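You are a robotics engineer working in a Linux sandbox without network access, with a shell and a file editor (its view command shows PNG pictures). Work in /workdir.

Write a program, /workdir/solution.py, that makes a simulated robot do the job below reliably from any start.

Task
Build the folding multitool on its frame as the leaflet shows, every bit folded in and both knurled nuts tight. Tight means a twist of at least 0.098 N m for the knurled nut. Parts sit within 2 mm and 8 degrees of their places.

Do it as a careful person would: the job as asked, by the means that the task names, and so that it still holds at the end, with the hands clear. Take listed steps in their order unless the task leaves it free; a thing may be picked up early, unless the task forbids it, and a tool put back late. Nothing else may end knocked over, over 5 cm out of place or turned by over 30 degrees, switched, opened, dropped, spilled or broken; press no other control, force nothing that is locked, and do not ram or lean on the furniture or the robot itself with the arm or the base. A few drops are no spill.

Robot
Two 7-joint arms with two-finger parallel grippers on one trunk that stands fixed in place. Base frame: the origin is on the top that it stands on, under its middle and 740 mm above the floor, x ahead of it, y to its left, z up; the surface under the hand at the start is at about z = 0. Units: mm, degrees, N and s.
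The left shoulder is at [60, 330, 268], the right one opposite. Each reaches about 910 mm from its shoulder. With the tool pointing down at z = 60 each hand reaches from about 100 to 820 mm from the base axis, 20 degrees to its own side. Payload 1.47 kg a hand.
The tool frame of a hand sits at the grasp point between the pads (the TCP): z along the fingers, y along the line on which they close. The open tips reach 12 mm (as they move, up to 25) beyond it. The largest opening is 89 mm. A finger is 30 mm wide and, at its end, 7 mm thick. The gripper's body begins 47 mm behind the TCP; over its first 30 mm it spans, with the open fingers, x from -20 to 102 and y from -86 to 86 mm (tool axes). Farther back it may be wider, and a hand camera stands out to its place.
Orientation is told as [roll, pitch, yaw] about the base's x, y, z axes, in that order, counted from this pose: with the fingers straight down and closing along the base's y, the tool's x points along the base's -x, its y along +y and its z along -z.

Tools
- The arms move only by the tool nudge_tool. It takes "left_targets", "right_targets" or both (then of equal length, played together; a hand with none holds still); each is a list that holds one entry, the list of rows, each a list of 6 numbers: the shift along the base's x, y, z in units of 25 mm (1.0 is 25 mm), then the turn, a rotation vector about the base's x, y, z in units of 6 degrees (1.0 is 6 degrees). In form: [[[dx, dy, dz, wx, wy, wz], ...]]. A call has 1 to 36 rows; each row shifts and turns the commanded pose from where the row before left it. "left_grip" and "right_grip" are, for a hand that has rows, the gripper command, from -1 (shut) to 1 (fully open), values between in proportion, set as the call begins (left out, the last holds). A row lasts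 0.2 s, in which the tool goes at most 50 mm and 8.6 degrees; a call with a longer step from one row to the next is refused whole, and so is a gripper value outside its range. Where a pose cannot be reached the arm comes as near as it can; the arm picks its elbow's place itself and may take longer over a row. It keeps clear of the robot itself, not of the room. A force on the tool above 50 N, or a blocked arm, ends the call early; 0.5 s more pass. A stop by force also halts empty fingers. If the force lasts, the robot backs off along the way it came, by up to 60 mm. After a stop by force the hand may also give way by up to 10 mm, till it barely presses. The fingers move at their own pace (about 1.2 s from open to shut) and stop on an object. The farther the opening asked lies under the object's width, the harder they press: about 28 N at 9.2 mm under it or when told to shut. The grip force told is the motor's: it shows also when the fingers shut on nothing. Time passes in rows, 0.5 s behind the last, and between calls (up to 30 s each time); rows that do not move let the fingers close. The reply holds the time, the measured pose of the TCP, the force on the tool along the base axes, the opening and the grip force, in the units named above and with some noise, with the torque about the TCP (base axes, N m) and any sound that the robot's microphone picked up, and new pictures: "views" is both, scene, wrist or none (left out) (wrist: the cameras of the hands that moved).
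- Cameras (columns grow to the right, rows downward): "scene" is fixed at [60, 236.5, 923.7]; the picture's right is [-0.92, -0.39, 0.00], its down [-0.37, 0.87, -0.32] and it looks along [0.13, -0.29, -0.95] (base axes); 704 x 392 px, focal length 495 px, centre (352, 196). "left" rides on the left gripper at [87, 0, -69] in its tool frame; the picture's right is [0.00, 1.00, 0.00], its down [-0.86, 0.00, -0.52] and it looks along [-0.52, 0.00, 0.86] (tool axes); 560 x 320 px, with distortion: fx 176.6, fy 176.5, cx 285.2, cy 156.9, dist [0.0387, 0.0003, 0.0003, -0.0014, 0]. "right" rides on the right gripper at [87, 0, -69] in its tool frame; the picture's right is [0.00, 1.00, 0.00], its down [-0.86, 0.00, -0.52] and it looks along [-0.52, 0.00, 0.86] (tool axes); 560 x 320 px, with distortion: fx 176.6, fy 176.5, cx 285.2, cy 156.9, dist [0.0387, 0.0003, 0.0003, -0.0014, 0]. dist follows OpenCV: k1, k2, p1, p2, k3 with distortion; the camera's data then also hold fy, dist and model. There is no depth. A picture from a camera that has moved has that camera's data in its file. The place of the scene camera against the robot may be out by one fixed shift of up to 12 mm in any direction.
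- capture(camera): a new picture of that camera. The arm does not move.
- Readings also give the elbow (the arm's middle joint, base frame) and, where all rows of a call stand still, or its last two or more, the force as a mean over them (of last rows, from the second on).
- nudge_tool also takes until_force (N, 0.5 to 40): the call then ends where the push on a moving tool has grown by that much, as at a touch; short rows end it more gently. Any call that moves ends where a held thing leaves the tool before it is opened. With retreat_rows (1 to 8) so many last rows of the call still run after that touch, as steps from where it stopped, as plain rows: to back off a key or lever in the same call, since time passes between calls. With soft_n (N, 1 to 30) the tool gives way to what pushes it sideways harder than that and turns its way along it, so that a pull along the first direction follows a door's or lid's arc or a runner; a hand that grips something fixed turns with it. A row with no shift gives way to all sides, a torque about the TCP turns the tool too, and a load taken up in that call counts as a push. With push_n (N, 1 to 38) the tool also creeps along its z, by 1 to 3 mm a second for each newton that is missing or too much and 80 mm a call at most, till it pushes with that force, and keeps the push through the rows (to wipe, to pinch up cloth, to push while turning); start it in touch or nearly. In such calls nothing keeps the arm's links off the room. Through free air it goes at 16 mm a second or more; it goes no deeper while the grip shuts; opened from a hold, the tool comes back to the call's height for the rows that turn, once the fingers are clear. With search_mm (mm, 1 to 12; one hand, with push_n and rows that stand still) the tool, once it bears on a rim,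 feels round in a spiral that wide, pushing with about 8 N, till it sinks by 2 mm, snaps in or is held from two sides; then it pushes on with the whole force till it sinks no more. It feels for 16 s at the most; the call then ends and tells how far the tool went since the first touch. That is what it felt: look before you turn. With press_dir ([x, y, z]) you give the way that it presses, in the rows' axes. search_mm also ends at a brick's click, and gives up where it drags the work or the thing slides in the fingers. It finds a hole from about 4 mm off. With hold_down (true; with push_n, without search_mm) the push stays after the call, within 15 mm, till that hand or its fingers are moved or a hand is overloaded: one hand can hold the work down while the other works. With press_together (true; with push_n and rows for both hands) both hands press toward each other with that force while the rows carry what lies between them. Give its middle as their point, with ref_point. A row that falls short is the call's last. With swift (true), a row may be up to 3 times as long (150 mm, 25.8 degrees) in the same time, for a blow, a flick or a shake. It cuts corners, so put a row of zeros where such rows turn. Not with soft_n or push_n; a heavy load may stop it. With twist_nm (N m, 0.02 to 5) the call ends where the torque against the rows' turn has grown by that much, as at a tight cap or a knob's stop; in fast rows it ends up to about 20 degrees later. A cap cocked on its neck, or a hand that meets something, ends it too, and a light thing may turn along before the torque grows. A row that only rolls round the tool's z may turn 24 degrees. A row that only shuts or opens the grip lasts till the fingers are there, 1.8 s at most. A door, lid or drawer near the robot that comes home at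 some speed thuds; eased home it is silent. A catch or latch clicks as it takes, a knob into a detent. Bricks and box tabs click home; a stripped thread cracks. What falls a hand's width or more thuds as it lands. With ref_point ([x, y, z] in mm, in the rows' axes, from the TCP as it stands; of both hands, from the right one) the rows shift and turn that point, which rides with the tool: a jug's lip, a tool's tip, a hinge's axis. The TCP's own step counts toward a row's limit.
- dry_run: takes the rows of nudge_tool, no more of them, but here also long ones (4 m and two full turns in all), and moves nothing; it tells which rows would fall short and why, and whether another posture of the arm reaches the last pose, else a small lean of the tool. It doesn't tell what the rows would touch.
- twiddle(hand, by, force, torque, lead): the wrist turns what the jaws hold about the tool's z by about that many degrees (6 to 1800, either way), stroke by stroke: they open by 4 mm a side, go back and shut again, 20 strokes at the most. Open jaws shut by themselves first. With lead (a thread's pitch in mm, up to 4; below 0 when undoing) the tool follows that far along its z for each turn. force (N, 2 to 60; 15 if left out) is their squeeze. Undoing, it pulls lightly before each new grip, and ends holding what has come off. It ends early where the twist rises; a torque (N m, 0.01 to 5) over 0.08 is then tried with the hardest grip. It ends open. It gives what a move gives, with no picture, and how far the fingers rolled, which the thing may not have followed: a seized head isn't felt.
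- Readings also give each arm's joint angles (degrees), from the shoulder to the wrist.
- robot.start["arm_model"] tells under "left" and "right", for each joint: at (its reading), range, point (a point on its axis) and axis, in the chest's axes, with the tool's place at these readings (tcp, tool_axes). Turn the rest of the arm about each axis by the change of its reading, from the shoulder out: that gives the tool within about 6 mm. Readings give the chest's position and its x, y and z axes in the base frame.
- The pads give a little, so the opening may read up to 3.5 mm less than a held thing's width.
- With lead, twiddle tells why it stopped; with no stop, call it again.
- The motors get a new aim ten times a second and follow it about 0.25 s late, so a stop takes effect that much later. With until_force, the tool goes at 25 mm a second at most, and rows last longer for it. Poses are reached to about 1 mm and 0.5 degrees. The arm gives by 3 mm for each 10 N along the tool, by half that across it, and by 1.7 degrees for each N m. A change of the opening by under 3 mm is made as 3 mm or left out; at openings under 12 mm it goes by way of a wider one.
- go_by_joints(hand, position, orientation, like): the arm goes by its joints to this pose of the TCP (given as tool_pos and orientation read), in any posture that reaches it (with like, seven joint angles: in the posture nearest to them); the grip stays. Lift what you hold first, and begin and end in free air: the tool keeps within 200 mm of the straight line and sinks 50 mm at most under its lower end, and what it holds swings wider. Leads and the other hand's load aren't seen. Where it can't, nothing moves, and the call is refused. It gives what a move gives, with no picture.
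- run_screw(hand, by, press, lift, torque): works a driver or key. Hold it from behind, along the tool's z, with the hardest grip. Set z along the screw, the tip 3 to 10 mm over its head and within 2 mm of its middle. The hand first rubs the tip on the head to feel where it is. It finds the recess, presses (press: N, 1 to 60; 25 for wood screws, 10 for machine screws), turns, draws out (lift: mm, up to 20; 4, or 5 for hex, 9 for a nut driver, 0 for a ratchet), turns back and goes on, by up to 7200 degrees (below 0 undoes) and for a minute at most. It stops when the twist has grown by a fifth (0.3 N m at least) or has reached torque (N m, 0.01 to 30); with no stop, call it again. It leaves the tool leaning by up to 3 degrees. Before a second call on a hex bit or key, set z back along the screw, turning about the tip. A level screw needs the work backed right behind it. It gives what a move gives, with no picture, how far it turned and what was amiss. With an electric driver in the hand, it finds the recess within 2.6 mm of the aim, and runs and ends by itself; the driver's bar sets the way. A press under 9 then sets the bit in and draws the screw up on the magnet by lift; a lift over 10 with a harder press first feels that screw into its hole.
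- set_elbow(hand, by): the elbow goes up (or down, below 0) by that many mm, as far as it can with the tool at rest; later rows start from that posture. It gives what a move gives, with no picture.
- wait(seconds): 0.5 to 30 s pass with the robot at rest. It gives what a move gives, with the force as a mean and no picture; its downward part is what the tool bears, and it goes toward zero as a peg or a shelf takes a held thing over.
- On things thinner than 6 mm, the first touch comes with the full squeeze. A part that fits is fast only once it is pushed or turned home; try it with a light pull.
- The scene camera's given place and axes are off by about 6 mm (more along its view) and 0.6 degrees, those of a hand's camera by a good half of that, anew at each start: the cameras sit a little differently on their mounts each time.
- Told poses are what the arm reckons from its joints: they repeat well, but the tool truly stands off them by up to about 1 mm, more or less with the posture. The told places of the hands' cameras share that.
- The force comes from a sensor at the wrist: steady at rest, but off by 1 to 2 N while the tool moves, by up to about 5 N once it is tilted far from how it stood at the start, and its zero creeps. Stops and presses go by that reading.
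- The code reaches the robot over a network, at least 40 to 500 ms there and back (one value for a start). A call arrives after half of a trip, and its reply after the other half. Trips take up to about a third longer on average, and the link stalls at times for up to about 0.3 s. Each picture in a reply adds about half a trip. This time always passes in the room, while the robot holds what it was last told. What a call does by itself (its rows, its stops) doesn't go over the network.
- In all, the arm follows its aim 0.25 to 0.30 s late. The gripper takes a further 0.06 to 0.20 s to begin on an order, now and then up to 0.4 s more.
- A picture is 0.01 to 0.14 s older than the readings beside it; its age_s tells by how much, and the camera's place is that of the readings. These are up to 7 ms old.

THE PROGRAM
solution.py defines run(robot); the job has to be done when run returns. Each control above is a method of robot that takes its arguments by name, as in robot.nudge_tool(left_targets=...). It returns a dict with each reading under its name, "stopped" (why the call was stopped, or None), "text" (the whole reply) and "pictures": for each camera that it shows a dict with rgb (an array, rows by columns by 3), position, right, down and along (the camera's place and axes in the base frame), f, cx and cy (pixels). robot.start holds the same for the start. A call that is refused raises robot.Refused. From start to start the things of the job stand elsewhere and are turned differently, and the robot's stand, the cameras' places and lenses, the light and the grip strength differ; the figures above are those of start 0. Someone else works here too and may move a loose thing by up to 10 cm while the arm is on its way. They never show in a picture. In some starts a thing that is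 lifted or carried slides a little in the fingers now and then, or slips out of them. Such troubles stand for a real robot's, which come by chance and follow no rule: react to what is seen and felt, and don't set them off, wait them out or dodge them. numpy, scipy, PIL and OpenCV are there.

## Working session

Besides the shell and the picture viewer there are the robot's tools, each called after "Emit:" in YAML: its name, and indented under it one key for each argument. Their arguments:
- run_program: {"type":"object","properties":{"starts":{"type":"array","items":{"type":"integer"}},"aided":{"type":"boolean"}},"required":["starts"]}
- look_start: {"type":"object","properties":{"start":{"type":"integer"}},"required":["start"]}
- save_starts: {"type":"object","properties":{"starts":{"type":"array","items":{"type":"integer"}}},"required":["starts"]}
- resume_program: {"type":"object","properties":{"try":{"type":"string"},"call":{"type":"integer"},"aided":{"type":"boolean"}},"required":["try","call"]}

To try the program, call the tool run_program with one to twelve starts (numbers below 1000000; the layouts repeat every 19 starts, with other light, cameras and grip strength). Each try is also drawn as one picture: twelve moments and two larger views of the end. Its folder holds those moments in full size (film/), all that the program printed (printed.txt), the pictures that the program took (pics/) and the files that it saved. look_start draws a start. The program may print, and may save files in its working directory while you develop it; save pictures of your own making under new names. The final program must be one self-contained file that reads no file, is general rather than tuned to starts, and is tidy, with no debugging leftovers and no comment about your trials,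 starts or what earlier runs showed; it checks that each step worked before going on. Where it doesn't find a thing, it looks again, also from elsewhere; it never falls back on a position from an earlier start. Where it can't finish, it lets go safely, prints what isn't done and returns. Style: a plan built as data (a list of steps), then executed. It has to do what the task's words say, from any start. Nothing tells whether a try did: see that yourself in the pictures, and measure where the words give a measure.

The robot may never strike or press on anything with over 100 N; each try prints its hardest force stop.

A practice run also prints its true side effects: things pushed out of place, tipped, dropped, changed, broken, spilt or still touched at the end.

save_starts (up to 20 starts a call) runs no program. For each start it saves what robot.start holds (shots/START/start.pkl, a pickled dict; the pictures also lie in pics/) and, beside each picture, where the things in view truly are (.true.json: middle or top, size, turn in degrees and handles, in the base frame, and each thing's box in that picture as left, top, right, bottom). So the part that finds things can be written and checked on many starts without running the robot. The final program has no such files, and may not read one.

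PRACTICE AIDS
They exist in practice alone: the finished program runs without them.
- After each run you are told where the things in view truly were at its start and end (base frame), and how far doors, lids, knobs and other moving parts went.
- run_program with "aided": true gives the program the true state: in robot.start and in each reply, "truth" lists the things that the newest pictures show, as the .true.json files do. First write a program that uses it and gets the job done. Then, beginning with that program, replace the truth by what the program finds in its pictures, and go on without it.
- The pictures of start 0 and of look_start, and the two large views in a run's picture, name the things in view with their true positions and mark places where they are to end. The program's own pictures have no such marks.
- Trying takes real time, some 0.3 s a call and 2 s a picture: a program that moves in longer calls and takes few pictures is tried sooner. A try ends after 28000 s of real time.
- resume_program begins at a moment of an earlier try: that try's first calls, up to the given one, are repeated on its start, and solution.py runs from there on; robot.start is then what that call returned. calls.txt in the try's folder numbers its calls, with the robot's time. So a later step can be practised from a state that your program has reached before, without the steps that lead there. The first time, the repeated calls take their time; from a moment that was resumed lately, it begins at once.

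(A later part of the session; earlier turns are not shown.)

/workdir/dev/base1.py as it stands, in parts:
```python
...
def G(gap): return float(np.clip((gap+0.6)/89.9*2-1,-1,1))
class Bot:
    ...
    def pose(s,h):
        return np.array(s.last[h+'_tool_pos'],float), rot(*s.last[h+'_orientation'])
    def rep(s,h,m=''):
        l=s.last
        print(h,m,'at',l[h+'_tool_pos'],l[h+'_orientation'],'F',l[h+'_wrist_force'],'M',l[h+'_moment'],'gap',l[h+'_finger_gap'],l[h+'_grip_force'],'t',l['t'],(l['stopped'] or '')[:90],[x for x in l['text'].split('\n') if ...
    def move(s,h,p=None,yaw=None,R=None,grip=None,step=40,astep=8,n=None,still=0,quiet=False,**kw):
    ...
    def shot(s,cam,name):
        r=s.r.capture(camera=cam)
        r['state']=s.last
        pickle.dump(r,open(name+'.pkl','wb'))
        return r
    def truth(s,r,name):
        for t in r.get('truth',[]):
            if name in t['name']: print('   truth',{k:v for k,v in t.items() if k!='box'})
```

View /workdir/v/a.png

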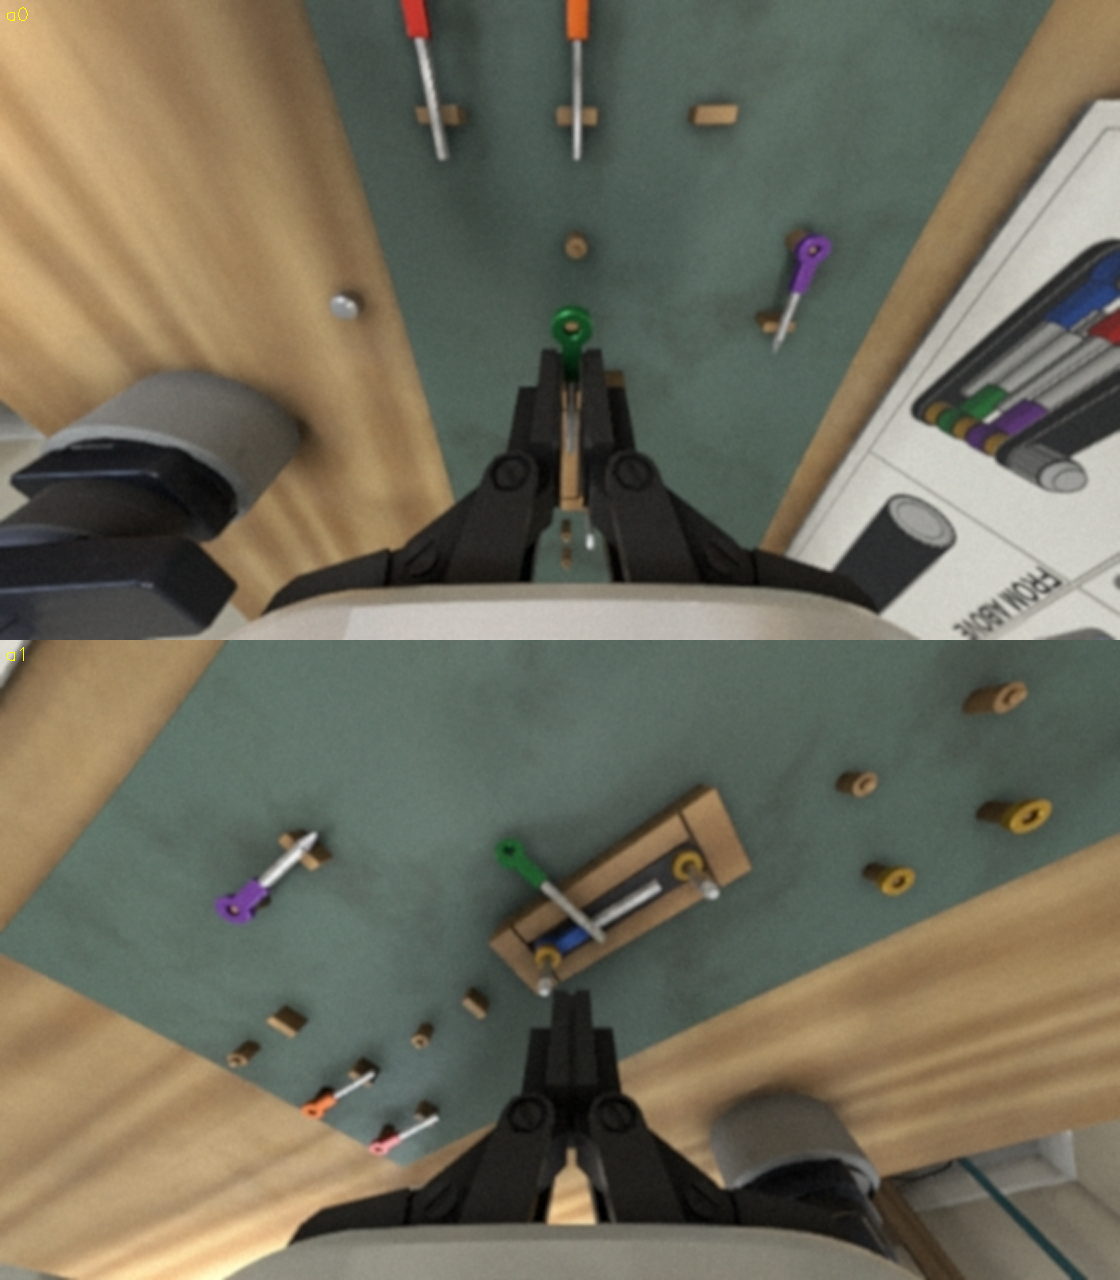

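```bash
cd /workdir; cat dev/base1.py > solution.py; cat >> solution.py <<'EOF'
def run(robot):
    b=Bot(robot); h='left'; b.yaw[h]=270
    def T():
        r=b.shot(h,'a0'); b.truth(r,'green')
    b.last=robot.wait(seconds=8); b.rep(h); T()
    for y in (225,180,135,90):
        b.move(h,None,yaw=y); T()
        if b.last['stopped']: return
    for y in (80,40,0,-19):
        b.move(h,[255,y,110]); T()
        if b.last['stopped']: print(b.last['text']); return
EOF
```

```text
(no output)
```

Emit:
resume_program:
  try: "005_start0"
  call: 74
  aided: true

```text
start 0: the program ran to its end; ended at 121 s after 18 calls; force stops 0; side effects: tool bit green is still touched; picture: runs/007_start0/film.png
truly, at the start (base frame, mm): blue hex bit middle [305.0, 214.0, 24.0], turned -90.0 degrees; green star bit middle [250.0, 113.0, 24.0], turned -90.0 degrees; red hex bit middle [195.0, 213.0, 24.0], turned -90.0 degrees; brass spacer middle [195.0, -205.0, 24.0], turned -90.0 degrees; purple cross bit middle [360.0, 114.0, 24.0], turned -90.0 degrees; brass spacer middle [243.0, -115.0, 24.0], turned -90.0 degrees; orange hex bit middle [250.0, 213.0, 24.0], turned -90.0 degrees; brass spacer middle [243.0, -160.0, 24.0], turned -90.0 degrees; black side plate middle [355.0, -165.0, 23.0], turned -90.0 degrees; knurled nut middle [119.0, 100.0, 5.0], turned -78.0 degrees; knurled nut middle [406.0, -182.0, 14.0], turned -155.0 degrees; multitool leaflet middle [551.0, -18.0, 133.0], turned -92.0 degrees; multitool frame middle [260.0, -5.0, 45.0], turned -90.0 degrees; multitool job board middle [285.0, -5.0, 14.0], turned -90.0 degrees
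truly, at the end (base frame, mm): blue hex bit middle [260.0, 5.0, 32.0], turned -91.0 degrees; brass spacer middle [195.0, -115.0, 24.0], turned -90.0 degrees; green star bit middle [255.0, -17.0, 86.0], turned 90.0 degrees; red hex bit middle [195.0, 213.0, 24.0], turned -90.0 degrees; brass spacer middle [195.0, -205.0, 24.0], turned -90.0 degrees; purple cross bit middle [360.0, 114.0, 24.0], turned -90.0 degrees; brass spacer middle [260.0, -42.0, 32.0], turned -91.0 degrees; orange hex bit middle [250.0, 213.0, 24.0], turned -90.0 degrees; black side plate middle [355.0, -165.0, 23.0], turned -90.0 degrees; knurled nut middle [119.0, 100.0, 5.0], turned -78.0 degrees; multitool frame middle [260.0, -5.0, 45.0], turned -90.0 degrees; multitool job board middle [285.0, -5.0, 14.0], turned -90.0 degrees; multitool leaflet middle [551.0, -18.0, 133.0], turned -92.0 degrees
9] [0.0, 0.1, -90.1] F [-0.2, 0.2, 0.4] M [-0.03, -0.03, 0.01] gap 6.8 27.7 t 110.6  []
   truth {'name': 'green star bit', 'centre': [247.0, 112.0, 87.0], 'size': [67.0, 14.0, 5.0], 'yaw': -90.0, 'tilt': 1, 'foot_top_z': [84.0, 90.0]}
left to [247.4 115.5 111.2] at [248.0, 115.5, 110.9] [0.0, -0.1, -135.0] F [-0.7, 0.2, 0.0] M [-0.02, -0.11, 0.01] gap 6.8 27.6 t 112.0  []
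   truth {'name': 'green star bit', 'centre': [245.0, 113.0, 87.0], 'size': [67.0, 14.0, 5.0], 'yaw': -135.0, 'tilt': 1, 'foot_top_z': [84.0, 90.0]}
left to [247.4 115.5 111.2] at [248.2, 115.2, 111.3] [0.1, 0.0, -180.0] F [-0.8, -0.4, 0.3] M [0.06, -0.12, 0.0] gap 6.8 28.0 t 113.5  []
   truth {'name': 'green star bit', 'centre': [245.0, 115.0, 87.0], 'size': [67.0, 14.0, 5.0], 'yaw': -180.0, 'tilt': 1, 'foot_top_z': [84.0, 90.0]}
left to [247.4 115.5 111.2] at [248.4, 115.3, 111.1] [0.0, 0.1, 135.1] F [-0.1, -0.3, 0.3] M [0.06, -0.02, 0.01] gap 6.8 27.8 t 115.0  []
   truth {'name': 'green star bit', 'centre': [246.0, 117.0, 87.0], 'size': [67.0, 14.0, 5.0], 'yaw': 135.0, 'tilt': 1, 'foot_top_z': [84.0, 90.0]}
left to [247.4 115.5 111.2] at [248.4, 115.1, 111.0] [0.0, 0.2, 90.2] F [-0.1, -0.4, 0.2] M [0.07, -0.02, 0.0] gap 6.8 27.8 t 116.5  []
   truth {'name': 'green star bit', 'centre': [248.0, 118.0, 87.0], 'size': [67.0, 14.0, 5.0], 'yaw': 90.0, 'tilt': 1, 'foot_top_z': [84.0, 90.0]}
left to [255.  80. 110.] at [255.3, 79.6, 109.5] [-0.1, 0.1, 90.1] F [-0.5, 0.1, 0.1] M [-0.01, -0.08, 0.01] gap 6.8 27.6 t 117.5  []
   truth {'name': 'green star bit', 'centre': [255.0, 82.0, 85.0], 'size': [67.0, 14.0, 5.0], 'yaw': 90.0, 'tilt': 0, 'foot_top_z': [83.0, 88.0]}
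left to [255.  40. 110.] at [255.1, 39.8, 109.0] [0.0, 0.1, 90.1] F [-0.4, -0.1, 0.4] M [0.01, -0.06, 0.0] gap 6.8 28.0 t 118.5  []
   truth {'name': 'green star bit', 'centre': [255.0, 42.0, 86.0], 'size': [67.0, 14.0, 5.0], 'yaw': 90.0, 'tilt': 1, 'foot_top_z': [83.0, 88.0]}
left to [255.   0. 110.] at [255.4, -0.3, 110.5] [-0.1, 0.1, 90.1] F [-0.3, -0.1, 0.5] M [0.02, -0.04, 0.01] gap 6.8 27.9 t 119.6  []
   truth {'name': 'green star bit', 'centre': [255.0, 2.0, 86.0], 'size': [67.0, 14.0, 5.0], 'yaw': 90.0, 'tilt': 0, 'foot_top_z': [84.0, 89.0]}
left to [255. -19. 110.] at [255.7, -20.1, 110.1] [-0.1, 0.1, 90.1] F [-0.2, 0.2, 0.7] M [-0.04, -0.04, 0.01] gap 6.8 28.0 t 120.6  []
   truth {'name': 'green star bit', 'centre': [255.0, -17.0, 86.0], 'size': [67.0, 14.0, 5.0], 'yaw': 90.0, 'tilt': 0, 'foot_top_z': [83.0, 88.0]}
```

```bash
cd /workdir; sed -n 12,20p runs/005_start0/calls.txt; cat dev/base1.py > solution.py; cat >> solution.py <<'EOF'
def run(robot):
    b=Bot(robot); h='right'; b.yaw[h]=-90
    out=[]
    rng=np.random.default_rng(0)
    for i in range(70):
        o=rng.uniform(-1.5,1.5,2)
        b.move(h,[260+o[0],-42+o[1],93],quiet=True)
        p0=b.pose(h)[0]
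        b.move(h,[260+o[0],-42+o[1],84],step=1,until_force=8,quiet=True) if 0 else None
        b.last=robot.nudge_tool(right_targets=[[[0,0,-1/25,0,0,0]]*9],until_force=8)
        p1=b.pose(h)[0]; F=b.last['right_wrist_force']
        if b.last['stopped']:
            b.cmd[h]=(np.array([*b.cmd[h][0][:2],p1[2]]),b.cmd[h][1])
        else: b.cmd[h]=(b.cmd[h][0]-[0,0,9],b.cmd[h][1])
        print(np.round(p0-[260,-42,0],2),np.round(p1-[260,-42,0],2),F,bool(b.last['stopped']),b.last['right_finger_gap'])
        out.append([*p0,*p1,*F])
        b.move(h,[*b.cmd[h][0][:2],93.5],quiet=True,step=5)
        b.cmd[h]=(np.array([*b.cmd[h][0][:2],0.5*(93.5+b.pose(h)[0][2])]),b.cmd[h][1])
    r=b.shot(h,'a0'); b.truth(r,'')
    np.save('cap.npy',out)
EOF
```

```text
12 16.2 s nudge_tool
13 17.0 s nudge_tool
14 17.9 s nudge_tool
15 18.7 s nudge_tool
16 19.6 s nudge_tool
17 20.4 s nudge_tool
18 24.9 s nudge_tool
19 25.0 s capture
20 26.1 s nudge_tool
```

Emit:
resume_program:
  try: "005_start0"
  call: 15
  aided: true

```text
start 0: the program ran to its end; ended at 308 s after 211 calls; force stops 0; side effects: tool spacer is still touched; picture: runs/008_start0/film.png
truly, at the start (base frame, mm): blue hex bit middle [305.0, 214.0, 24.0], turned -90.0 degrees; green star bit middle [250.0, 113.0, 24.0], turned -90.0 degrees; red hex bit middle [195.0, 213.0, 24.0], turned -90.0 degrees; brass spacer middle [195.0, -205.0, 24.0], turned -90.0 degrees; purple cross bit middle [360.0, 114.0, 24.0], turned -90.0 degrees; brass spacer middle [243.0, -115.0, 24.0], turned -90.0 degrees; orange hex bit middle [250.0, 213.0, 24.0], turned -90.0 degrees; brass spacer middle [243.0, -160.0, 24.0], turned -90.0 degrees; black side plate middle [355.0, -165.0, 23.0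], turned -90.0 degrees; knurled nut middle [119.0, 100.0, 5.0], turned -78.0 degrees; knurled nut middle [406.0, -182.0, 14.0], turned -155.0 degrees; multitool leaflet middle [551.0, -18.0, 133.0], turned -92.0 degrees; multitool frame middle [260.0, -5.0, 45.0], turned -90.0 degrees; multitool job board middle [285.0, -5.0, 14.0], turned -90.0 degrees
truly, at the end (base frame, mm): blue hex bit middle [305.0, 214.0, 24.0], turned -90.0 degrees; brass spacer middle [195.0, -115.0, 24.0], turned -90.0 degrees; green star bit middle [250.0, 114.0, 24.0], turned -90.0 degrees; brass spacer middle [195.0, -160.0, 24.0], turned -90.0 degrees; red hex bit middle [195.0, 214.0, 24.0], turned -90.0 degrees; brass spacer middle [195.0, -205.0, 24.0], turned -90.0 degrees; purple cross bit middle [360.0, 114.0, 24.0], turned -90.0 degrees; brass spacer middle [262.0, -42.0, 71.0], turned -92.0 degrees; orange hex bit middle [250.0, 214.0, 24.0], turned -90.0 degrees; brass spacer middle [243.0, -160.0, 24.0], turned -90.0 degrees; black side plate middle [355.0, -165.0, 23.0], turned -90.0 degrees; knurled nut middle [119.0, 100.0, 5.0], turned -78.0 degrees; knurled nut middle [406.0, -182.0, 14.0], turned -155.0 degrees; multitool frame middle [260.0, -5.0, 45.0], turned -90.0 degrees; multitool job board middle [285.0, -5.0, 14.0], turned -90.0 degrees; multitool leaflet middle [551.0, -18.0, 133.0], turned -92.0 degrees
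 11.9
[ 0.5  0.9 92.6] [ 0.8  0.7 88.7] [0.6, -0.1, -0.2] True 11.9
[ 0.9 -0.1 93.3] [ 1.2  0.7 89.9] [0.3, 0.2, 0.2] True 11.9
   truth {'name': 'blue hex bit', 'centre': [305.0, 214.0, 24.0], 'size': [67.0, 14.0, 5.0], 'yaw': -90.0, 'tilt': 0, 'foot_top_z': [21.0, 26.0]}
   truth {'name': 'brass spacer', 'centre': [195.0, -115.0, 24.0], 'size': [12.0, 12.0, 5.0], 'yaw': -90.0, 'tilt': 0, 'foot_top_z': [21.0, 26.0]}
   truth {'name': 'green star bit', 'centre': [250.0, 114.0, 24.0], 'size': [67.0, 14.0, 5.0], 'yaw': -90.0, 'tilt': 0, 'foot_top_z': [21.0, 26.0]}
   truth {'name': 'brass spacer', 'centre': [195.0, -160.0, 24.0], 'size': [12.0, 12.0, 5.0], 'yaw': -90.0, 'tilt': 0, 'foot_top_z': [21.0, 26.0]}
   truth {'name': 'red hex bit', 'centre': [195.0, 214.0, 24.0], 'size': [67.0, 14.0, 5.0], 'yaw': -90.0, 'tilt': 0, 'foot_top_z': [21.0, 26.0]}
   truth {'name': 'brass spacer', 'centre': [195.0, -205.0, 24.0], 'size': [12.0, 12.0, 5.0], 'yaw': -90.0, 'tilt': 0, 'foot_top_z': [21.0, 26.0]}
   truth {'name': 'purple cross bit', 'centre': [360.0, 114.0, 24.0], 'size': [67.0, 14.0, 5.0], 'yaw': -90.0, 'tilt': 0, 'foot_top_z': [21.0, 26.0]}
   truth {'name': 'brass spacer', 'centre': [262.0, -42.0, 71.0], 'size': [12.0, 12.0, 5.0], 'yaw': -92.0, 'tilt': 8, 'foot_top_z': [68.0, 75.0]}
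   truth {'name': 'orange hex bit', 'centre': [250.0, 214.0, 24.0], 'size': [67.0, 14.0, 5.0], 'yaw': -90.0, 'tilt': 0, 'foot_top_z': [21.0, 26.0]}
   truth {'name': 'brass spacer', 'centre': [243.0, -160.0, 24.0], 'size': [12.0, 12.0, 5.0], 'yaw': -90.0, 'tilt': 0, 'foot_top_z': [21.0, 26.0]}
   truth {'name': 'black side plate', 'centre': [355.0, -165.0, 23.0], 'size': [90.0, 16.0, 4.0], 'yaw': -90.0, 'tilt': 0, 'foot_top_z': [21.0, 25.0]}
   truth {'name': 'knurled nut', 'centre': [119.0, 100.0, 5.0], 'size': [16.0, 16.0, 10.0], 'yaw': -78.0, 'tilt': 0, 'foot_top_z': [0.0, 11.0]}
   truth {'name': 'knurled nut', 'centre': [406.0, -182.0, 14.0], 'size': [16.0, 16.0, 10.0], 'yaw': -155.0, 'tilt': 0, 'foot_top_z': [9.0, 20.0]}
   truth {'name': 'multitool frame', 'centre': [260.0, -5.0, 45.0], 'size': [90.0, 16.0, 40.0], 'yaw': -90.0, 'tilt': 0, 'foot_top_z': [25.0, 65.0]}
   truth {'name': 'multitool job board', 'centre': [285.0, -5.0, 14.0], 'size': [560.0, 270.0, 29.0], 'yaw': -90.0, 'tilt': 0, 'foot_top_z': [0.0, 29.0]}
   truth {'name': 'multitool leaflet', 'centre': [551.0, -18.0, 133.0], 'size': [420.0, 193.0, 265.0], 'yaw': -92.0, 'tilt': 0, 'foot_top_z': [0.0, 265.0]}
```

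```bash
cd /workdir; head -72 runs/008_start0/printed.txt | cut -c1-200
```

```text
[ 0.1 -0.3 93.2] [ 0.2 -0.3 83.5] [-0.1, 0.1, 0.0] False 11.9
[-1.7 -1.4 92.5] [-1.1 -0.3 91.4] [-0.2, -0.4, 0.6] True 11.9
[ 0.3  1.3 93.5] [ 1.   2.4 91.3] [-0.4, 0.1, 0.1] True 11.9
[-0.4  1.4 93.4] [ 0.1  0.8 84.7] [-0.3, -0.9, 1.6] False 11.9
[-0.4  1.8 93.1] [ 0.2  2.4 91.3] [-0.2, 0.0, 0.4] True 11.9
[ 0.4 -2.  92.2] [ 0.8 -0.6 84.7] [-0.4, 0.9, 1.7] False 11.9
[ 0.2 -1.2 92.9] [ 0.8 -0.9 84.9] [-0.8, 0.5, 2.3] False 11.9
[ 0.5 -1.2 93.3] [ 0.5 -0.3 84.8] [-0.3, 0.2, -0.1] False 11.9
[ 0.9  0.7 93.4] [ 1.2  0.4 90.6] [-0.4, 0.1, 0.2] True 11.9
[-1.3  0.1 92.6] [-0.9  0.6 84.3] [-0.2, -0.4, 0.1] False 11.9
[-1.5 -1.3 93.2] [-1.3 -0.5 84. ] [0.0, 0.4, 0.3] False 11.9
[-0.3  0.8 92.8] [ 0.1  0.8 90.4] [-0.2, 0.1, 0.2] True 11.9
[-0.5 -0.5 93.3] [ 0.   0.1 84.6] [-0.2, -0.1, 1.7] False 11.9
[ 1.5  1.7 93.5] [ 1.4  2.1 90.9] [-0.3, -0.1, 0.8] True 11.9
[ 0.1  1.3 93. ] [-0.1  0.3 84.2] [0.2, -0.4, 0.2] False 11.9
[ 0.5 -0.3 93.5] [ 0.  -0.1 84.6] [0.2, 0.7, 0.5] False 11.9
[-2.   1.1 92.6] [-1.3  1.4 90.9] [0.1, 0.2, 0.2] True 11.9
[-0.5 -0.8 93.3] [-0.2 -0.3 84.7] [0.4, 0.6, 0.5] False 11.9
[-0.2  1.3 92.7] [ 0.2  1.4 89.9] [-0.5, -0.6, 0.0] True 11.9
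[ 0.8 -0.7 93. ] [ 0.7  0.7 87.2] [-1.7, 0.2, 6.6] False 11.9
[-0.2 -0.5 93.2] [ 0.1  0.6 87.1] [-0.6, 0.0, 6.5] False 11.9
[-0.3  0.1 93.5] [ 0.5  0.3 86.7] [-1.6, 0.9, 4.3] False 11.9
[-0.5  1.9 93.4] [-0.3  1.4 89.2] [-0.2, 0.0, 0.2] True 11.9
[-1.5  0.9 93.2] [-0.6  0.8 86.2] [-0.6, -1.9, 5.0] False 11.9
[-2.4  1.1 93.2] [-1.   1.3 89. ] [0.1, -0.1, 0.1] True 11.9
[ 0.5 -0.4 92.5] [ 0.5  0.2 91.1] [-0.1, 0.0, 0.7] True 11.9
[ 0.8 -0.8 93.3] [ 0.8 -0.9 91.2] [0.0, 0.6, 1.3] True 11.9
[-1.6 -0.7 93. ] [-0.7  0.1 86. ] [-0.2, 1.5, 3.6] False 11.9
[-0.5  0.5 93.4] [-0.1  1.  88.8] [0.1, 0.0, 0.1] True 11.9
[-1.1 -1.3 93.7] [-0.6 -0.6 85.4] [-0.4, 1.9, 3.1] False 11.9
[-0.8 -0.8 93.5] [-0.6 -0.2 84.7] [0.2, 0.6, 0.1] False 11.9
[-1.5  0.6 93.6] [-2.   0.2 84.5] [0.2, 0.6, -0.1] False 11.9
[-0.8  0.8 93.2] [-1.1  0.5 84.3] [0.3, -0.2, 0.4] False 11.9
[-1.5  1.6 92.7] [-0.7  1.5 89.1] [-0.3, -0.2, 0.3] True 11.9
[-0.6 -0.8 93.5] [-0.4 -0.9 84.9] [-0.5, 1.8, 1.5] False 11.9
[-0.2  1.7 93.4] [ 0.2  2.  90.2] [0.2, 0.2, 0.6] True 11.9
[-1.1  1.5 93.1] [-0.1  1.5 89.4] [0.2, 0.0, 0.5] True 11.9
[-0.9  0.2 92.6] [-0.3  0.1 84.1] [0.2, 0.3, 0.4] False 11.9
[ 0.2  1.6 93.3] [ 0.4  1.6 89.5] [0.3, 0.3, 0.2] True 11.9
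[ 1.3 -0.4 93.7] [ 1.5  0.3 90.4] [0.0, 0.8, 1.0] True 11.9
[ 0.   0.5 92.8] [ 0.7  0.  85.1] [-0.3, -0.1, 2.0] False 11.9
[-0.1  0.9 92.8] [ 0.1  1.2 88.6] [0.1, 0.4, 0.1] True 11.9
[-0.3  1.  93.4] [-0.7  1.  85.3] [0.3, -0.6, 2.2] False 11.9
[ 0.5  1.2 93.2] [ 0.1  1.1 88.9] [0.2, -0.1, 0.3] True 11.9
[-2.1  0.  93.7] [-0.9  0.9 85.4] [0.3, -1.1, 2.9] False 11.9
[ 0.5  1.8 93.8] [ 0.9  2.  89.6] [-0.1, -0.1, 0.8] True 11.9
[-2.2  1.5 93.2] [-1.8  0.7 85.3] [1.0, -1.1, 2.7] False 11.9
[ 0.9  1.6 92.8] [ 1.3  2.5 89.9] [0.5, 0.4, 0.6] True 11.9
[-1.3  1.7 92.8] [-1.   2.  89.4] [0.4, -0.1, 0.5] True 11.9
[ 0.3  1.2 92.7] [ 0.7  0.7 85.3] [-0.8, -1.4, 4.1] False 11.9
[-0.1 -0.9 93.2] [-0.2 -0.3 85.4] [0.7, 1.5, 2.6] False 11.9
[ 0.7  1.8 93.5] [ 0.5  1.6 89.4] [0.4, -0.2, 0.3] True 11.9
[-1.1 -0.1 93.6] [-0.9  0.1 84.7] [0.8, 0.4, 0.7] False 11.9
[-0.7  1.7 93.9] [-0.3  1.5 89.2] [0.1, -0.2, 0.6] True 11.9
[-1.5  0.8 93.1] [-1.5  0.8 84.7] [0.9, -0.7, 2.3] False 11.9
[-0.1 -1.  93.5] [ 0.  -1.  90.6] [0.2, 0.1, 0.1] True 11.9
[ 0.3 -1.1 92.4] [ 0.5 -0.7 90.5] [0.0, 0.6, 0.5] True 11.9
[-0.1 -0.1 92.8] [ 0.   0.5 84.3] [0.1, 0.5, 0.9] False 11.9
[ 0.5 -1.5 93.5] [ 1.6 -0.1 90.2] [0.5, 0.2, 0.4] True 11.9
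[ 0.9 -0.9 92.4] [ 0.5 -0.8 90.3] [0.4, -0.2, 0.9] True 11.9
[-0.9 -0.1 93.3] [-1.1  0.3 84.6] [0.7, 0.5, 0.1] False 11.9
[ 1.4  0.2 93.2] [ 1.6  0.6 90. ] [-0.1, 0.3, 0.3] True 11.9
[-1.  -0.6 92.5] [-0.6 -0.7 83.9] [0.2, 1.1, -0.3] False 11.9
[ 0.2 -0.3 93.1] [ 1.4 -0.1 90.2] [0.2, -0.1, 0.7] True 11.9
[-2.  -0.5 93.1] [-1.6  0.1 84.5] [0.4, 0.4, -0.3] False 11.9
[-0.3  0.1 93.7] [-0.4  0.3 84.3] [0.4, 0.0, 0.1] False 11.9
[ 0.7  0.4 92.6] [ 0.1  0.4 84.2] [0.7, 0.2, 0.0] False 11.9
[-0.8  0.1 92.9] [-1.1  0.2 83.6] [0.5, 0.3, 0.1] False 11.9
[ 0.5  0.9 92.6] [ 0.8  0.7 88.7] [0.6, -0.1, -0.2] True 11.9
[ 0.9 -0.1 93.3] [ 1.2  0.7 89.9] [0.3, 0.2, 0.2] True 11.9
   truth {'name': 'blue hex bit', 'centre': [305.0, 214.0, 24.0], 'size': [67.0, 14.0, 5.0], 'yaw': -90.0, 'tilt': 0, 'foot_top_z': [21.0, 26.0]}
   truth {'name': 'brass spacer', 'centre': [195.0, -115.0, 24.0], 'size': [12.0, 12.0, 5.0], 'yaw': -90.0, 'tilt': 0, 'foot_top_z': [21.0, 26.0]}
```

```bash
cd /workdir; cat dev/base1.py > solution.py; cat >> solution.py <<'EOF'
def run(robot):
    b=Bot(robot); h='right'
    b.move('left',[300,400,250])
    b.move(h,[330,-60,130],yaw=-90,grip=G(12))
    cmd=b.cmd[h][0].copy()
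    rng=np.random.default_rng(0)
    def go(tag,d,n=1,still=0,**kw):
        nonlocal cmd
        d=np.array(d,float)
        b.last=robot.nudge_tool(right_targets=[[list(d/n/25)+[0,0,0]]*n+[[0]*6]*still],**kw)
        cmd=cmd+d
        print(tag,np.round(d,1),np.round(b.pose(h)[0]-cmd,1),b.last['right_orientation'],b.last['t'],b.last['stopped'])
    for i in range(10):
        o=rng.uniform(-1.5,1.5,2)
        go('lat ',[*o,0]); go('zero',[0,0,0]); go('down',[0,0,-9],9); go('up  ',[-o[0],-o[1],9],2)
    for i in range(10):
        go('dnUF',[0,0,-9],9,until_force=8); go('up  ',[0,0,9],2)
    for i in range(6):
        go('dn1 ',[0,0,-1.5],1);
    go('up  ',[0,0,9],2)
    for i in range(8):
        go('push',[0,0,0],2,push_n=3); 
        print(b.last['text'].split('\n')[-1])
        cmd[2]=b.pose(h)[0][2]
        go('up  ',[0,0,130-cmd[2]],3)
EOF
```

```text
(no output)
```

Emit:
run_program:
  starts: [1]
  aided: true

```text
start 1: the program ran to its end; ended at 143 s after 85 calls; force stops 0; side effects: none; picture: runs/009_start1/film.png
truly, at the start (base frame, mm): blue hex bit middle [355.0, 214.0, 24.0], turned -90.0 degrees; brass spacer middle [245.0, -115.0, 24.0], turned -90.0 degrees; green star bit middle [300.0, 114.0, 24.0], turned -90.0 degrees; brass spacer middle [245.0, -160.0, 24.0], turned -90.0 degrees; red hex bit middle [245.0, 213.0, 24.0], turned -90.0 degrees; brass spacer middle [245.0, -205.0, 24.0], turned -90.0 degrees; purple cross bit middle [410.0, 114.0, 24.0], turned -90.0 degrees; brass spacer middle [293.0, -115.0, 24.0], turned -90.0 degrees; orange hex bit middle [300.0, 214.0, 24.0], turned -90.0 degrees; brass spacer middle [293.0, -160.0, 24.0], turned -90.0 degrees; black side plate middle [405.0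, -165.0, 23.0], turned -90.0 degrees; knurled nut middle [158.0, -186.0, 5.0], turned 37.0 degrees; knurled nut middle [436.0, -109.0, 14.0], turned -99.0 degrees; multitool frame middle [310.0, -5.0, 45.0], turned -90.0 degrees; multitool job board middle [335.0, -5.0, 14.0], turned -90.0 degrees; multitool leaflet middle [601.0, -13.0, 133.0], turned -92.0 degrees
truly, at the end (base frame, mm): blue hex bit middle [355.0, 214.0, 24.0], turned -90.0 degrees; brass spacer middle [245.0, -115.0, 24.0], turned -90.0 degrees; green star bit middle [300.0, 114.0, 24.0], turned -90.0 degrees; brass spacer middle [245.0, -160.0, 24.0], turned -90.0 degrees; red hex bit middle [245.0, 213.0, 24.0], turned -90.0 degrees; brass spacer middle [245.0, -205.0, 24.0], turned -90.0 degrees; purple cross bit middle [410.0, 114.0, 24.0], turned -90.0 degrees; brass spacer middle [293.0, -115.0, 24.0], turned -90.0 degrees; orange hex bit middle [300.0, 214.0, 24.0], turned -90.0 degrees; brass spacer middle [293.0, -160.0, 24.0], turned -90.0 degrees; black side plate middle [405.0, -165.0, 23.0], turned -90.0 degrees; knurled nut middle [158.0, -186.0, 5.0], turned 37.0 degrees; knurled nut middle [436.0, -109.0, 14.0], turned -99.0 degrees; multitool frame middle [310.0, -5.0, 45.0], turned -90.0 degrees; multitool job board middle [335.0, -5.0, 14.0], turned -90.0 degrees; multitool leaflet middle [601.0, -13.0, 133.0], turned -92.0 degrees
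 [-0.2, 0.0, -89.9] 97.6 None
up   [0. 0. 9.] [-0.1  0.   0.4] [-0.2, 0.0, -89.8] 98.9 None
dnUF [ 0.  0. -9.] [-0.4 -0.7  0.2] [-0.2, 0.0, -89.9] 101.7 None
up   [0. 0. 9.] [-0.6 -0.8 -0.2] [-0.2, 0.0, -89.9] 103.1 None
dnUF [ 0.  0. -9.] [-0.1 -0.4 -0.3] [-0.2, 0.0, -89.9] 105.9 None
up   [0. 0. 9.] [-0.2 -0.7  0.4] [-0.2, 0.0, -89.9] 107.2 None
dnUF [ 0.  0. -9.] [-0.2 -0.7 -0.5] [-0.2, 0.0, -89.9] 110.0 None
up   [0. 0. 9.] [-0.7 -0.8  0. ] [-0.2, 0.0, -89.9] 111.3 None
dn1  [ 0.   0.  -1.5] [-0.5 -0.7  0.1] [-0.2, 0.0, -89.9] 112.5 None
dn1  [ 0.   0.  -1.5] [-0.3 -0.7 -0.9] [-0.2, 0.0, -89.9] 113.6 None
dn1  [ 0.   0.  -1.5] [-0.2 -0.6  0.1] [-0.2, 0.0, -89.9] 114.9 None
dn1  [ 0.   0.  -1.5] [-0.2 -0.3 -0.5] [-0.2, 0.0, -89.9] 116.0 None
dn1  [ 0.   0.  -1.5] [-0.1 -0.6 -0.4] [-0.2, 0.0, -89.9] 117.1 None
dn1  [ 0.   0.  -1.5] [-0.2 -0.6  0.2] [-0.2, 0.0, -89.9] 118.3 None
up   [0. 0. 9.] [-0.7 -0.8  0. ] [-0.2, 0.0, -89.9] 119.6 None
push [0. 0. 0.] [-0.4 -0.8 -3.5] [-0.2, 0.0, -89.9] 121.0 None
chest axes: [[1.0, 0.0, 0.0], [0.0, 1.0, 0.0], [0.0, 0.0, 1.0]]
up   [0.  0.  3.5] [-0.5 -0.7  0.5] [-0.2, 0.0, -89.9] 122.6 None
push [0. 0. 0.] [-0.4 -0.8 -2.2] [-0.2, 0.0, -89.9] 123.9 None
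chest axes: [[1.0, 0.0, 0.0], [0.0, 1.0, 0.0], [0.0, 0.0, 1.0]]
up   [0.  0.  2.2] [-0.1 -0.7 -0.3] [-0.2, 0.0, -89.9] 125.5 None
push [0. 0. 0.] [-0.2 -0.5 -2.7] [-0.2, 0.0, -89.9] 126.8 None
chest axes: [[1.0, 0.0, 0.0], [0.0, 1.0, 0.0], [0.0, 0.0, 1.0]]
up   [0.  0.  2.7] [-0.3 -0.5 -0.3] [-0.2, 0.0, -89.9] 128.4 None
push [0. 0. 0.] [-0.2 -0.5 -2.8] [-0.2, 0.0, -89.9] 129.7 None
chest axes: [[1.0, 0.0, 0.0], [0.0, 1.0, 0.0], [0.0, 0.0, 1.0]]
up   [0.  0.  2.8] [-0.4 -0.4 -0.4] [-0.2, 0.0, -89.9] 131.2 None
push [0. 0. 0.] [-0.3 -0.6 -3.1] [-0.2, 0.0, -89.9] 132.6 None
chest axes: [[1.0, 0.0, 0.0], [0.0, 1.0, 0.0], [0.0, 0.0, 1.0]]
up   [0.  0.  3.1] [-0.4 -0.5  0.6] [-0.2, 0.0, -89.9] 134.1 None
push [0. 0. 0.] [-0.5 -0.5 -2.8] [-0.2, 0.0, -89.9] 135.4 None
chest axes: [[1.0, 0.0, 0.0], [0.0, 1.0, 0.0], [0.0, 0.0, 1.0]]
up   [0.  0.  2.8] [-0.3 -0.4 -0.5] [-0.2, 0.0, -89.9] 137.0 None
push [0. 0. 0.] [-0.4 -0.7 -2.5] [-0.2, 0.0, -89.9] 138.4 None
chest axes: [[1.0, 0.0, 0.0], [0.0, 1.0, 0.0], [0.0, 0.0, 1.0]]
up   [0.  0.  2.5] [-0.4 -0.5 -0.3] [-0.2, 0.0, -89.9] 139.9 None
push [0. 0. 0.] [-0.2 -0.5 -3.5] [-0.2, 0.0, -89.9] 141.2 None
chest axes: [[1.0, 0.0, 0.0], [0.0, 1.0, 0.0], [0.0, 0.0, 1.0]]
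up   [0.  0.  3.5] [-0.4 -0.6  0.1] [-0.2, 0.0, -89.9] 142.8 None
```

```bash
cd /workdir; cat runs/009_start1/printed.txt | cut -c1-200
```

```text
left to [300. 400. 250.] at [299.5, 399.9, 248.9] [-0.1, 0.0, 0.0] F [-0.1, -0.1, 0.1] M [0.0, 0.0, -0.02] gap 88.8 0.0 t 2.6  []
right to [330. -60. 130.] at [330.3, -60.1, 129.8] [-0.2, -0.1, -90.1] F [0.1, -0.4, 0.0] M [0.06, 0.03, 0.01] gap 12.9 0.1 t 5.9  []
lat  [ 0.4 -0.7  0. ] [-0.3  0.4 -0.1] [-0.2, 0.0, -89.9] 7.1 None
zero [0. 0. 0.] [-0.4  0.4 -0.1] [-0.2, 0.0, -89.9] 8.2 None
down [ 0.  0. -9.] [-0.5  0.2 -0.3] [-0.2, 0.0, -89.9] 11.1 None
up   [-0.4  0.7  9. ] [ 0.  -0.5 -0.6] [-0.2, 0.0, -89.9] 12.4 None
lat  [-1.4 -1.5  0. ] [ 0.3 -0.6 -0.6] [-0.2, 0.0, -89.9] 13.6 None
zero [0. 0. 0.] [ 0.2 -0.6 -0.7] [-0.2, 0.0, -89.9] 14.7 None
down [ 0.  0. -9.] [-0.3 -0.   0. ] [-0.2, 0.0, -89.9] 17.5 None
up   [1.4 1.5 9. ] [-0.4 -0.6 -0.8] [-0.2, 0.0, -89.9] 18.8 None
lat  [0.9 1.2 0. ] [-0.  -0.3 -0.8] [-0.2, 0.0, -89.9] 19.9 None
zero [0. 0. 0.] [-0.  -0.4 -0.8] [-0.2, 0.0, -89.9] 21.1 None
down [ 0.  0. -9.] [ 0.1 -0.4  0.2] [-0.2, 0.0, -89.9] 23.9 None
up   [-0.9 -1.2  9. ] [-0.3 -0.6 -0.4] [-0.2, 0.0, -89.9] 25.2 None
lat  [0.3 0.7 0. ] [ 0.1 -0.5 -0.7] [-0.2, 0.0, -89.9] 26.4 None
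zero [0. 0. 0.] [ 0.1 -0.5 -0.6] [-0.2, 0.0, -89.9] 27.6 None
down [ 0.  0. -9.] [ 0.3 -0.3 -0.2] [-0.2, 0.0, -89.9] 30.4 None
up   [-0.3 -0.7  9. ] [-0.1 -0.2 -0.2] [-0.2, 0.0, -89.9] 31.8 None
lat  [0.1 1.3 0. ] [-0.3 -0.  -0.4] [-0.2, 0.0, -89.8] 32.9 None
zero [0. 0. 0.] [-0.2 -0.1 -0.4] [-0.2, 0.0, -89.9] 34.1 None
down [ 0.  0. -9.] [-0. -0.  0.] [-0.2, 0.0, -89.9] 36.9 None
up   [-0.1 -1.3  9. ] [-0.1 -0.2 -0.6] [-0.2, 0.0, -89.9] 38.3 None
lat  [ 0.9 -1.5  0. ] [-0.8 -0.3 -0.7] [-0.2, 0.0, -89.9] 39.4 None
zero [0. 0. 0.] [-0.9 -0.3 -0.7] [-0.2, 0.0, -89.9] 40.6 None
down [ 0.  0. -9.] [-0.6  0.4 -0.2] [-0.2, 0.0, -89.9] 43.3 None
up   [-0.9  1.5  9. ] [-1.  -0.5 -0.7] [-0.2, 0.0, -89.8] 44.6 None
lat  [ 1.1 -1.4  0. ] [-0.4 -0.2 -0.7] [-0.2, 0.0, -89.8] 45.8 None
zero [0. 0. 0.] [-0.3 -0.2 -0.7] [-0.2, 0.0, -89.9] 47.0 None
down [ 0.  0. -9.] [-0.7 -0.4 -0.4] [-0.2, 0.0, -89.9] 49.8 None
up   [-1.1  1.4  9. ] [-0.7  0.1 -0.6] [-0.2, 0.0, -89.8] 51.1 None
lat  [ 0.7 -1.   0. ] [-0.5 -0.1 -0.5] [-0.2, 0.0, -89.9] 52.3 None
zero [0. 0. 0.] [-0.6 -0.1 -0.6] [-0.2, 0.0, -89.9] 53.4 None
down [ 0.  0. -9.] [-0.8 -0.3 -0.3] [-0.2, 0.0, -89.9] 56.3 None
up   [-0.7  1.   9. ] [-0.7 -0.4 -0.3] [-0.2, 0.0, -89.8] 57.6 None
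lat  [1.1 0.1 0. ] [-0.2 -0.4 -0.4] [-0.2, 0.0, -89.9] 58.7 None
zero [0. 0. 0.] [-0.3 -0.4 -0.4] [-0.2, 0.0, -89.9] 59.9 None
down [ 0.  0. -9.] [-0.5 -0.4  0.3] [-0.2, 0.0, -89.9] 62.6 None
up   [-1.1 -0.1  9. ] [ 0.5 -0.7 -0.3] [-0.2, 0.0, -89.9] 64.0 None
lat  [-0.6 -0.2  0. ] [-0.7 -0.2 -0.6] [-0.2, 0.0, -89.8] 65.1 None
zero [0. 0. 0.] [-0.7 -0.3 -0.6] [-0.2, 0.0, -89.9] 66.2 None
down [ 0.  0. -9.] [-0.5 -0.3 -0.2] [-0.2, 0.0, -89.9] 69.0 None
up   [0.6 0.2 9. ] [-0.6 -0.3 -0.3] [-0.2, 0.0, -89.9] 70.3 None
dnUF [ 0.  0. -9.] [-0.3 -0.5  0. ] [-0.2, 0.0, -89.9] 73.1 None
up   [0. 0. 9.] [-0.6 -0.5 -0.3] [-0.2, 0.0, -89.9] 74.4 None
dnUF [ 0.  0. -9.] [-0.3 -0.2 -0.4] [-0.2, 0.0, -89.9] 77.2 None
up   [0. 0. 9.] [-0.6 -0.3  0.3] [-0.2, 0.0, -89.9] 78.5 None
dnUF [ 0.  0. -9.] [-0.1 -0.1 -0.9] [-0.2, 0.0, -89.9] 81.3 None
up   [0. 0. 9.] [-0.5 -0.5 -0.4] [-0.2, 0.0, -89.9] 82.6 None
dnUF [ 0.  0. -9.] [-0.6 -1.   0. ] [-0.2, 0.0, -89.9] 85.4 None
up   [0. 0. 9.] [-0.6 -0.9 -0.1] [-0.2, 0.0, -89.9] 86.7 None
dnUF [ 0.  0. -9.] [-0.3 -0.7 -0.7] [-0.2, 0.0, -89.9] 89.5 None
up   [0. 0. 9.] [-0.4 -0.9 -0.1] [-0.2, 0.0, -89.9] 90.8 None
dnUF [ 0.  0. -9.] [-0.2 -0.5 -0.9] [-0.2, 0.0, -89.9] 93.6 None
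up   [0. 0. 9.] [ 0.  -0.6  0.1] [-0.2, 0.0, -89.9] 94.9 None
dnUF [ 0.  0. -9.] [ 0.  -0.8 -0.6] [-0.2, 0.0, -89.9] 97.6 None
up   [0. 0. 9.] [-0.1  0.   0.4] [-0.2, 0.0, -89.8] 98.9 None
dnUF [ 0.  0. -9.] [-0.4 -0.7  0.2] [-0.2, 0.0, -89.9] 101.7 None
up   [0. 0. 9.] [-0.6 -0.8 -0.2] [-0.2, 0.0, -89.9] 103.1 None
dnUF [ 0.  0. -9.] [-0.1 -0.4 -0.3] [-0.2, 0.0, -89.9] 105.9 None
up   [0. 0. 9.] [-0.2 -0.7  0.4] [-0.2, 0.0, -89.9] 107.2 None
dnUF [ 0.  0. -9.] [-0.2 -0.7 -0.5] [-0.2, 0.0, -89.9] 110.0 None
up   [0. 0. 9.] [-0.7 -0.8  0. ] [-0.2, 0.0, -89.9] 111.3 None
dn1  [ 0.   0.  -1.5] [-0.5 -0.7  0.1] [-0.2, 0.0, -89.9] 112.5 None
dn1  [ 0.   0.  -1.5] [-0.3 -0.7 -0.9] [-0.2, 0.0, -89.9] 113.6 None
dn1  [ 0.   0.  -1.5] [-0.2 -0.6  0.1] [-0.2, 0.0, -89.9] 114.9 None
dn1  [ 0.   0.  -1.5] [-0.2 -0.3 -0.5] [-0.2, 0.0, -89.9] 116.0 None
dn1  [ 0.   0.  -1.5] [-0.1 -0.6 -0.4] [-0.2, 0.0, -89.9] 117.1 None
dn1  [ 0.   0.  -1.5] [-0.2 -0.6  0.2] [-0.2, 0.0, -89.9] 118.3 None
up   [0. 0. 9.] [-0.7 -0.8  0. ] [-0.2, 0.0, -89.9] 119.6 None
push [0. 0. 0.] [-0.4 -0.8 -3.5] [-0.2, 0.0, -89.9] 121.0 None
chest axes: [[1.0, 0.0, 0.0], [0.0, 1.0, 0.0], [0.0, 0.0, 1.0]]
up   [0.  0.  3.5] [-0.5 -0.7  0.5] [-0.2, 0.0, -89.9] 122.6 None
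push [0. 0. 0.] [-0.4 -0.8 -2.2] [-0.2, 0.0, -89.9] 123.9 None
chest axes: [[1.0, 0.0, 0.0], [0.0, 1.0, 0.0], [0.0, 0.0, 1.0]]
up   [0.  0.  2.2] [-0.1 -0.7 -0.3] [-0.2, 0.0, -89.9] 125.5 None
push [0. 0. 0.] [-0.2 -0.5 -2.7] [-0.2, 0.0, -89.9] 126.8 None
chest axes: [[1.0, 0.0, 0.0], [0.0, 1.0, 0.0], [0.0, 0.0, 1.0]]
up   [0.  0.  2.7] [-0.3 -0.5 -0.3] [-0.2, 0.0, -89.9] 128.4 None
push [0. 0. 0.] [-0.2 -0.5 -2.8] [-0.2, 0.0, -89.9] 129.7 None
chest axes: [[1.0, 0.0, 0.0], [0.0, 1.0, 0.0], [0.0, 0.0, 1.0]]
up   [0.  0.  2.8] [-0.4 -0.4 -0.4] [-0.2, 0.0, -89.9] 131.2 None
push [0. 0. 0.] [-0.3 -0.6 -3.1] [-0.2, 0.0, -89.9] 132.6 None
chest axes: [[1.0, 0.0, 0.0], [0.0, 1.0, 0.0], [0.0, 0.0, 1.0]]
up   [0.  0.  3.1] [-0.4 -0.5  0.6] [-0.2, 0.0, -89.9] 134.1 None
push [0. 0. 0.] [-0.5 -0.5 -2.8] [-0.2, 0.0, -89.9] 135.4 None
chest axes: [[1.0, 0.0, 0.0], [0.0, 1.0, 0.0], [0.0, 0.0, 1.0]]
up   [0.  0.  2.8] [-0.3 -0.4 -0.5] [-0.2, 0.0, -89.9] 137.0 None
push [0. 0. 0.] [-0.4 -0.7 -2.5] [-0.2, 0.0, -89.9] 138.4 None
chest axes: [[1.0, 0.0, 0.0], [0.0, 1.0, 0.0], [0.0, 0.0, 1.0]]
up   [0.  0.  2.5] [-0.4 -0.5 -0.3] [-0.2, 0.0, -89.9] 139.9 None
push [0. 0. 0.] [-0.2 -0.5 -3.5] [-0.2, 0.0, -89.9] 141.2 None
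chest axes: [[1.0, 0.0, 0.0], [0.0, 1.0, 0.0], [0.0, 0.0, 1.0]]
up   [0.  0.  3.5] [-0.4 -0.6  0.1] [-0.2, 0.0, -89.9] 142.8 None
```

```bash
cd /workdir; cat dev/base1.py > solution.py; cat >> solution.py <<'EOF'
def run(robot):
    b=Bot(robot)
    for h,s in (('left',1),('right',-1)):
        b.move(h,[300,s*380,250],grip=G(24))
        b.move(h,None,yaw=s*90)
        print(b.last[h+'_joint angles'],b.last[h+'_elbow'])
    def dry(h,xy,z,yaw):
        p0=b.cmd[h][0]; 
        rows=[[*((np.array([*xy,130])-p0)/25),0,0,(yaw-b.yaw[h])/6],[0,0,(z-130)/25,0,0,0]]
        r=robot.dry_run(**{h+'_targets':[rows]})
        return r
    r=dry('right',(25,-199),27,-180); print(r)
    for h,s in (('left',1),('right',-1)):
        pts=[(195,317),(195,267),(195,217),(250,317),(355,317),(260,-92),(310,132),(195,-255),(405,-215),(8,-117),(25,-199),(150,-332),(178,-268),(115,-81),(119,100),(389,-395),(461,45),(244,-311),(118,-175)]
        for p in pts:
            for y in (0,90,180,270):
                r=dry(h,p,47 if p[0]>190 else 27,s*y)
                print(h,p,s*y,r['text'][:230].replace('\n',' | '))
EOF
```

```text
(no output)
```

Emit:
run_program:
  starts: [1]
  aided: true

```text
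start 1: the program ran to its end; ended at 76 s after 157 calls; force stops 0; side effects: none; picture: runs/010_start1/film.png
truly, at the start (base frame, mm): blue hex bit middle [355.0, 214.0, 24.0], turned -90.0 degrees; brass spacer middle [245.0, -115.0, 24.0], turned -90.0 degrees; green star bit middle [300.0, 114.0, 24.0], turned -90.0 degrees; brass spacer middle [245.0, -160.0, 24.0], turned -90.0 degrees; red hex bit middle [245.0, 213.0, 24.0], turned -90.0 degrees; brass spacer middle [245.0, -205.0, 24.0], turned -90.0 degrees; purple cross bit middle [410.0, 114.0, 24.0], turned -90.0 degrees; brass spacer middle [293.0, -115.0, 24.0], turned -90.0 degrees; orange hex bit middle [300.0, 214.0, 24.0], turned -90.0 degrees; brass spacer middle [293.0, -160.0, 24.0], turned -90.0 degrees; black side plate middle [405.0, -165.0, 23.0], turned -90.0 degrees; knurled nut middle [158.0, -186.0, 5.0], turned 37.0 degrees; knurled nut middle [436.0, -109.0, 14.0], turned -99.0 degrees; multitool frame middle [310.0, -5.0, 45.0], turned -90.0 degrees; multitool job board middle [335.0, -5.0, 14.0], turned -90.0 degrees; multitool leaflet middle [601.0, -13.0, 133.0], turned -92.0 degrees
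truly, at the end (base frame, mm): blue hex bit middle [355.0, 214.0, 24.0], turned -90.0 degrees; brass spacer middle [245.0, -115.0, 24.0], turned -90.0 degrees; green star bit middle [300.0, 114.0, 24.0], turned -90.0 degrees; brass spacer middle [245.0, -160.0, 24.0], turned -90.0 degrees; red hex bit middle [245.0, 213.0, 24.0], turned -90.0 degrees; brass spacer middle [245.0, -205.0, 24.0], turned -90.0 degrees; purple cross bit middle [410.0, 114.0, 24.0], turned -90.0 degrees; brass spacer middle [293.0, -115.0, 24.0], turned -90.0 degrees; orange hex bit middle [300.0, 214.0, 24.0], turned -90.0 degrees; brass spacer middle [293.0, -160.0, 24.0], turned -90.0 degrees; black side plate middle [405.0, -165.0, 23.0], turned -90.0 degrees; knurled nut middle [436.0, -109.0, 14.0], turned -99.0 degrees; multitool frame middle [310.0, -5.0, 45.0], turned -90.0 degrees; multitool job board middle [335.0, -5.0, 14.0], turned -90.0 degrees
eaches the last pose from here; it does with the tool turned by [-15.0, 0.0, 0.0] degrees abou
right (178, -268) -90 right hand would fall short: row 2 (row 2: joint 2, 4 at its end (1 is at the shoulder); short by 81.0 mm and 0.0 degrees; no clear posture reaches the last pose from here; it does with the tool turned by [0.0, 15.0, 0.0] degrees 
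right (178, -268) -180 right hand would fall short: row 2 (row 2: joint 2, 4 at its end (1 is at the shoulder); short by 81.0 mm and 0.0 degrees; another posture of the arm reaches the last pose)
right (178, -268) -270 right hand would fall short: row 2 (row 2: joint 2, 4 at its end (1 is at the shoulder); short by 81.0 mm and 0.0 degrees; no clear posture reaches the last pose from here; it does with the tool turned by [-15.0, 0.0, 0.0] degrees
right (115, -81) 0 every row is in reach
right (115, -81) -90 every row is in reach
right (115, -81) -180 every row is in reach
right (115, -81) -270 every row is in reach
right (119, 100) 0 every row is in reach
right (119, 100) -90 every row is in reach
right (119, 100) -180 every row is in reach
right (119, 100) -270 every row is in reach
right (389, -395) 0 every row is in reach
right (389, -395) -90 every row is in reach
right (389, -395) -180 every row is in reach
right (389, -395) -270 every row is in reach
right (461, 45) 0 every row is in reach
right (461, 45) -90 every row is in reach
right (461, 45) -180 every row is in reach
right (461, 45) -270 every row is in reach
right (244, -311) 0 every row is in reach
right (244, -311) -90 every row is in reach
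right (244, -311) -180 every row is in reach
right (244, -311) -270 every row is in reach
right (118, -175) 0 right hand would fall short: row 2 (row 2: joint 2, 4 at its end (1 is at the shoulder); short by 34.0 mm and 0.0 degrees; another posture of the arm reaches the last pose)
right (118, -175) -90 right hand would fall short: row 2 (row 2: joint 2, 4 at its end (1 is at the shoulder); short by 33.0 mm and 0.0 degrees; another posture of the arm reaches the last pose)
right (118, -175) -180 right hand would fall short: row 2 (row 2: joint 2, 4 at its end (1 is at the shoulder); short by 33.0 mm and 0.0 degrees; another posture of the arm reaches the last pose)
right (118, -175) -270 right hand would fall short: row 1, 2 (row 1: the arm would meet the robot's body; short by 4.0 mm and 3.0 degrees; no clear posture reaches the last pose from here; it does with the tool turned by [-11.0, -11.0, 0.0] degrees abou
```

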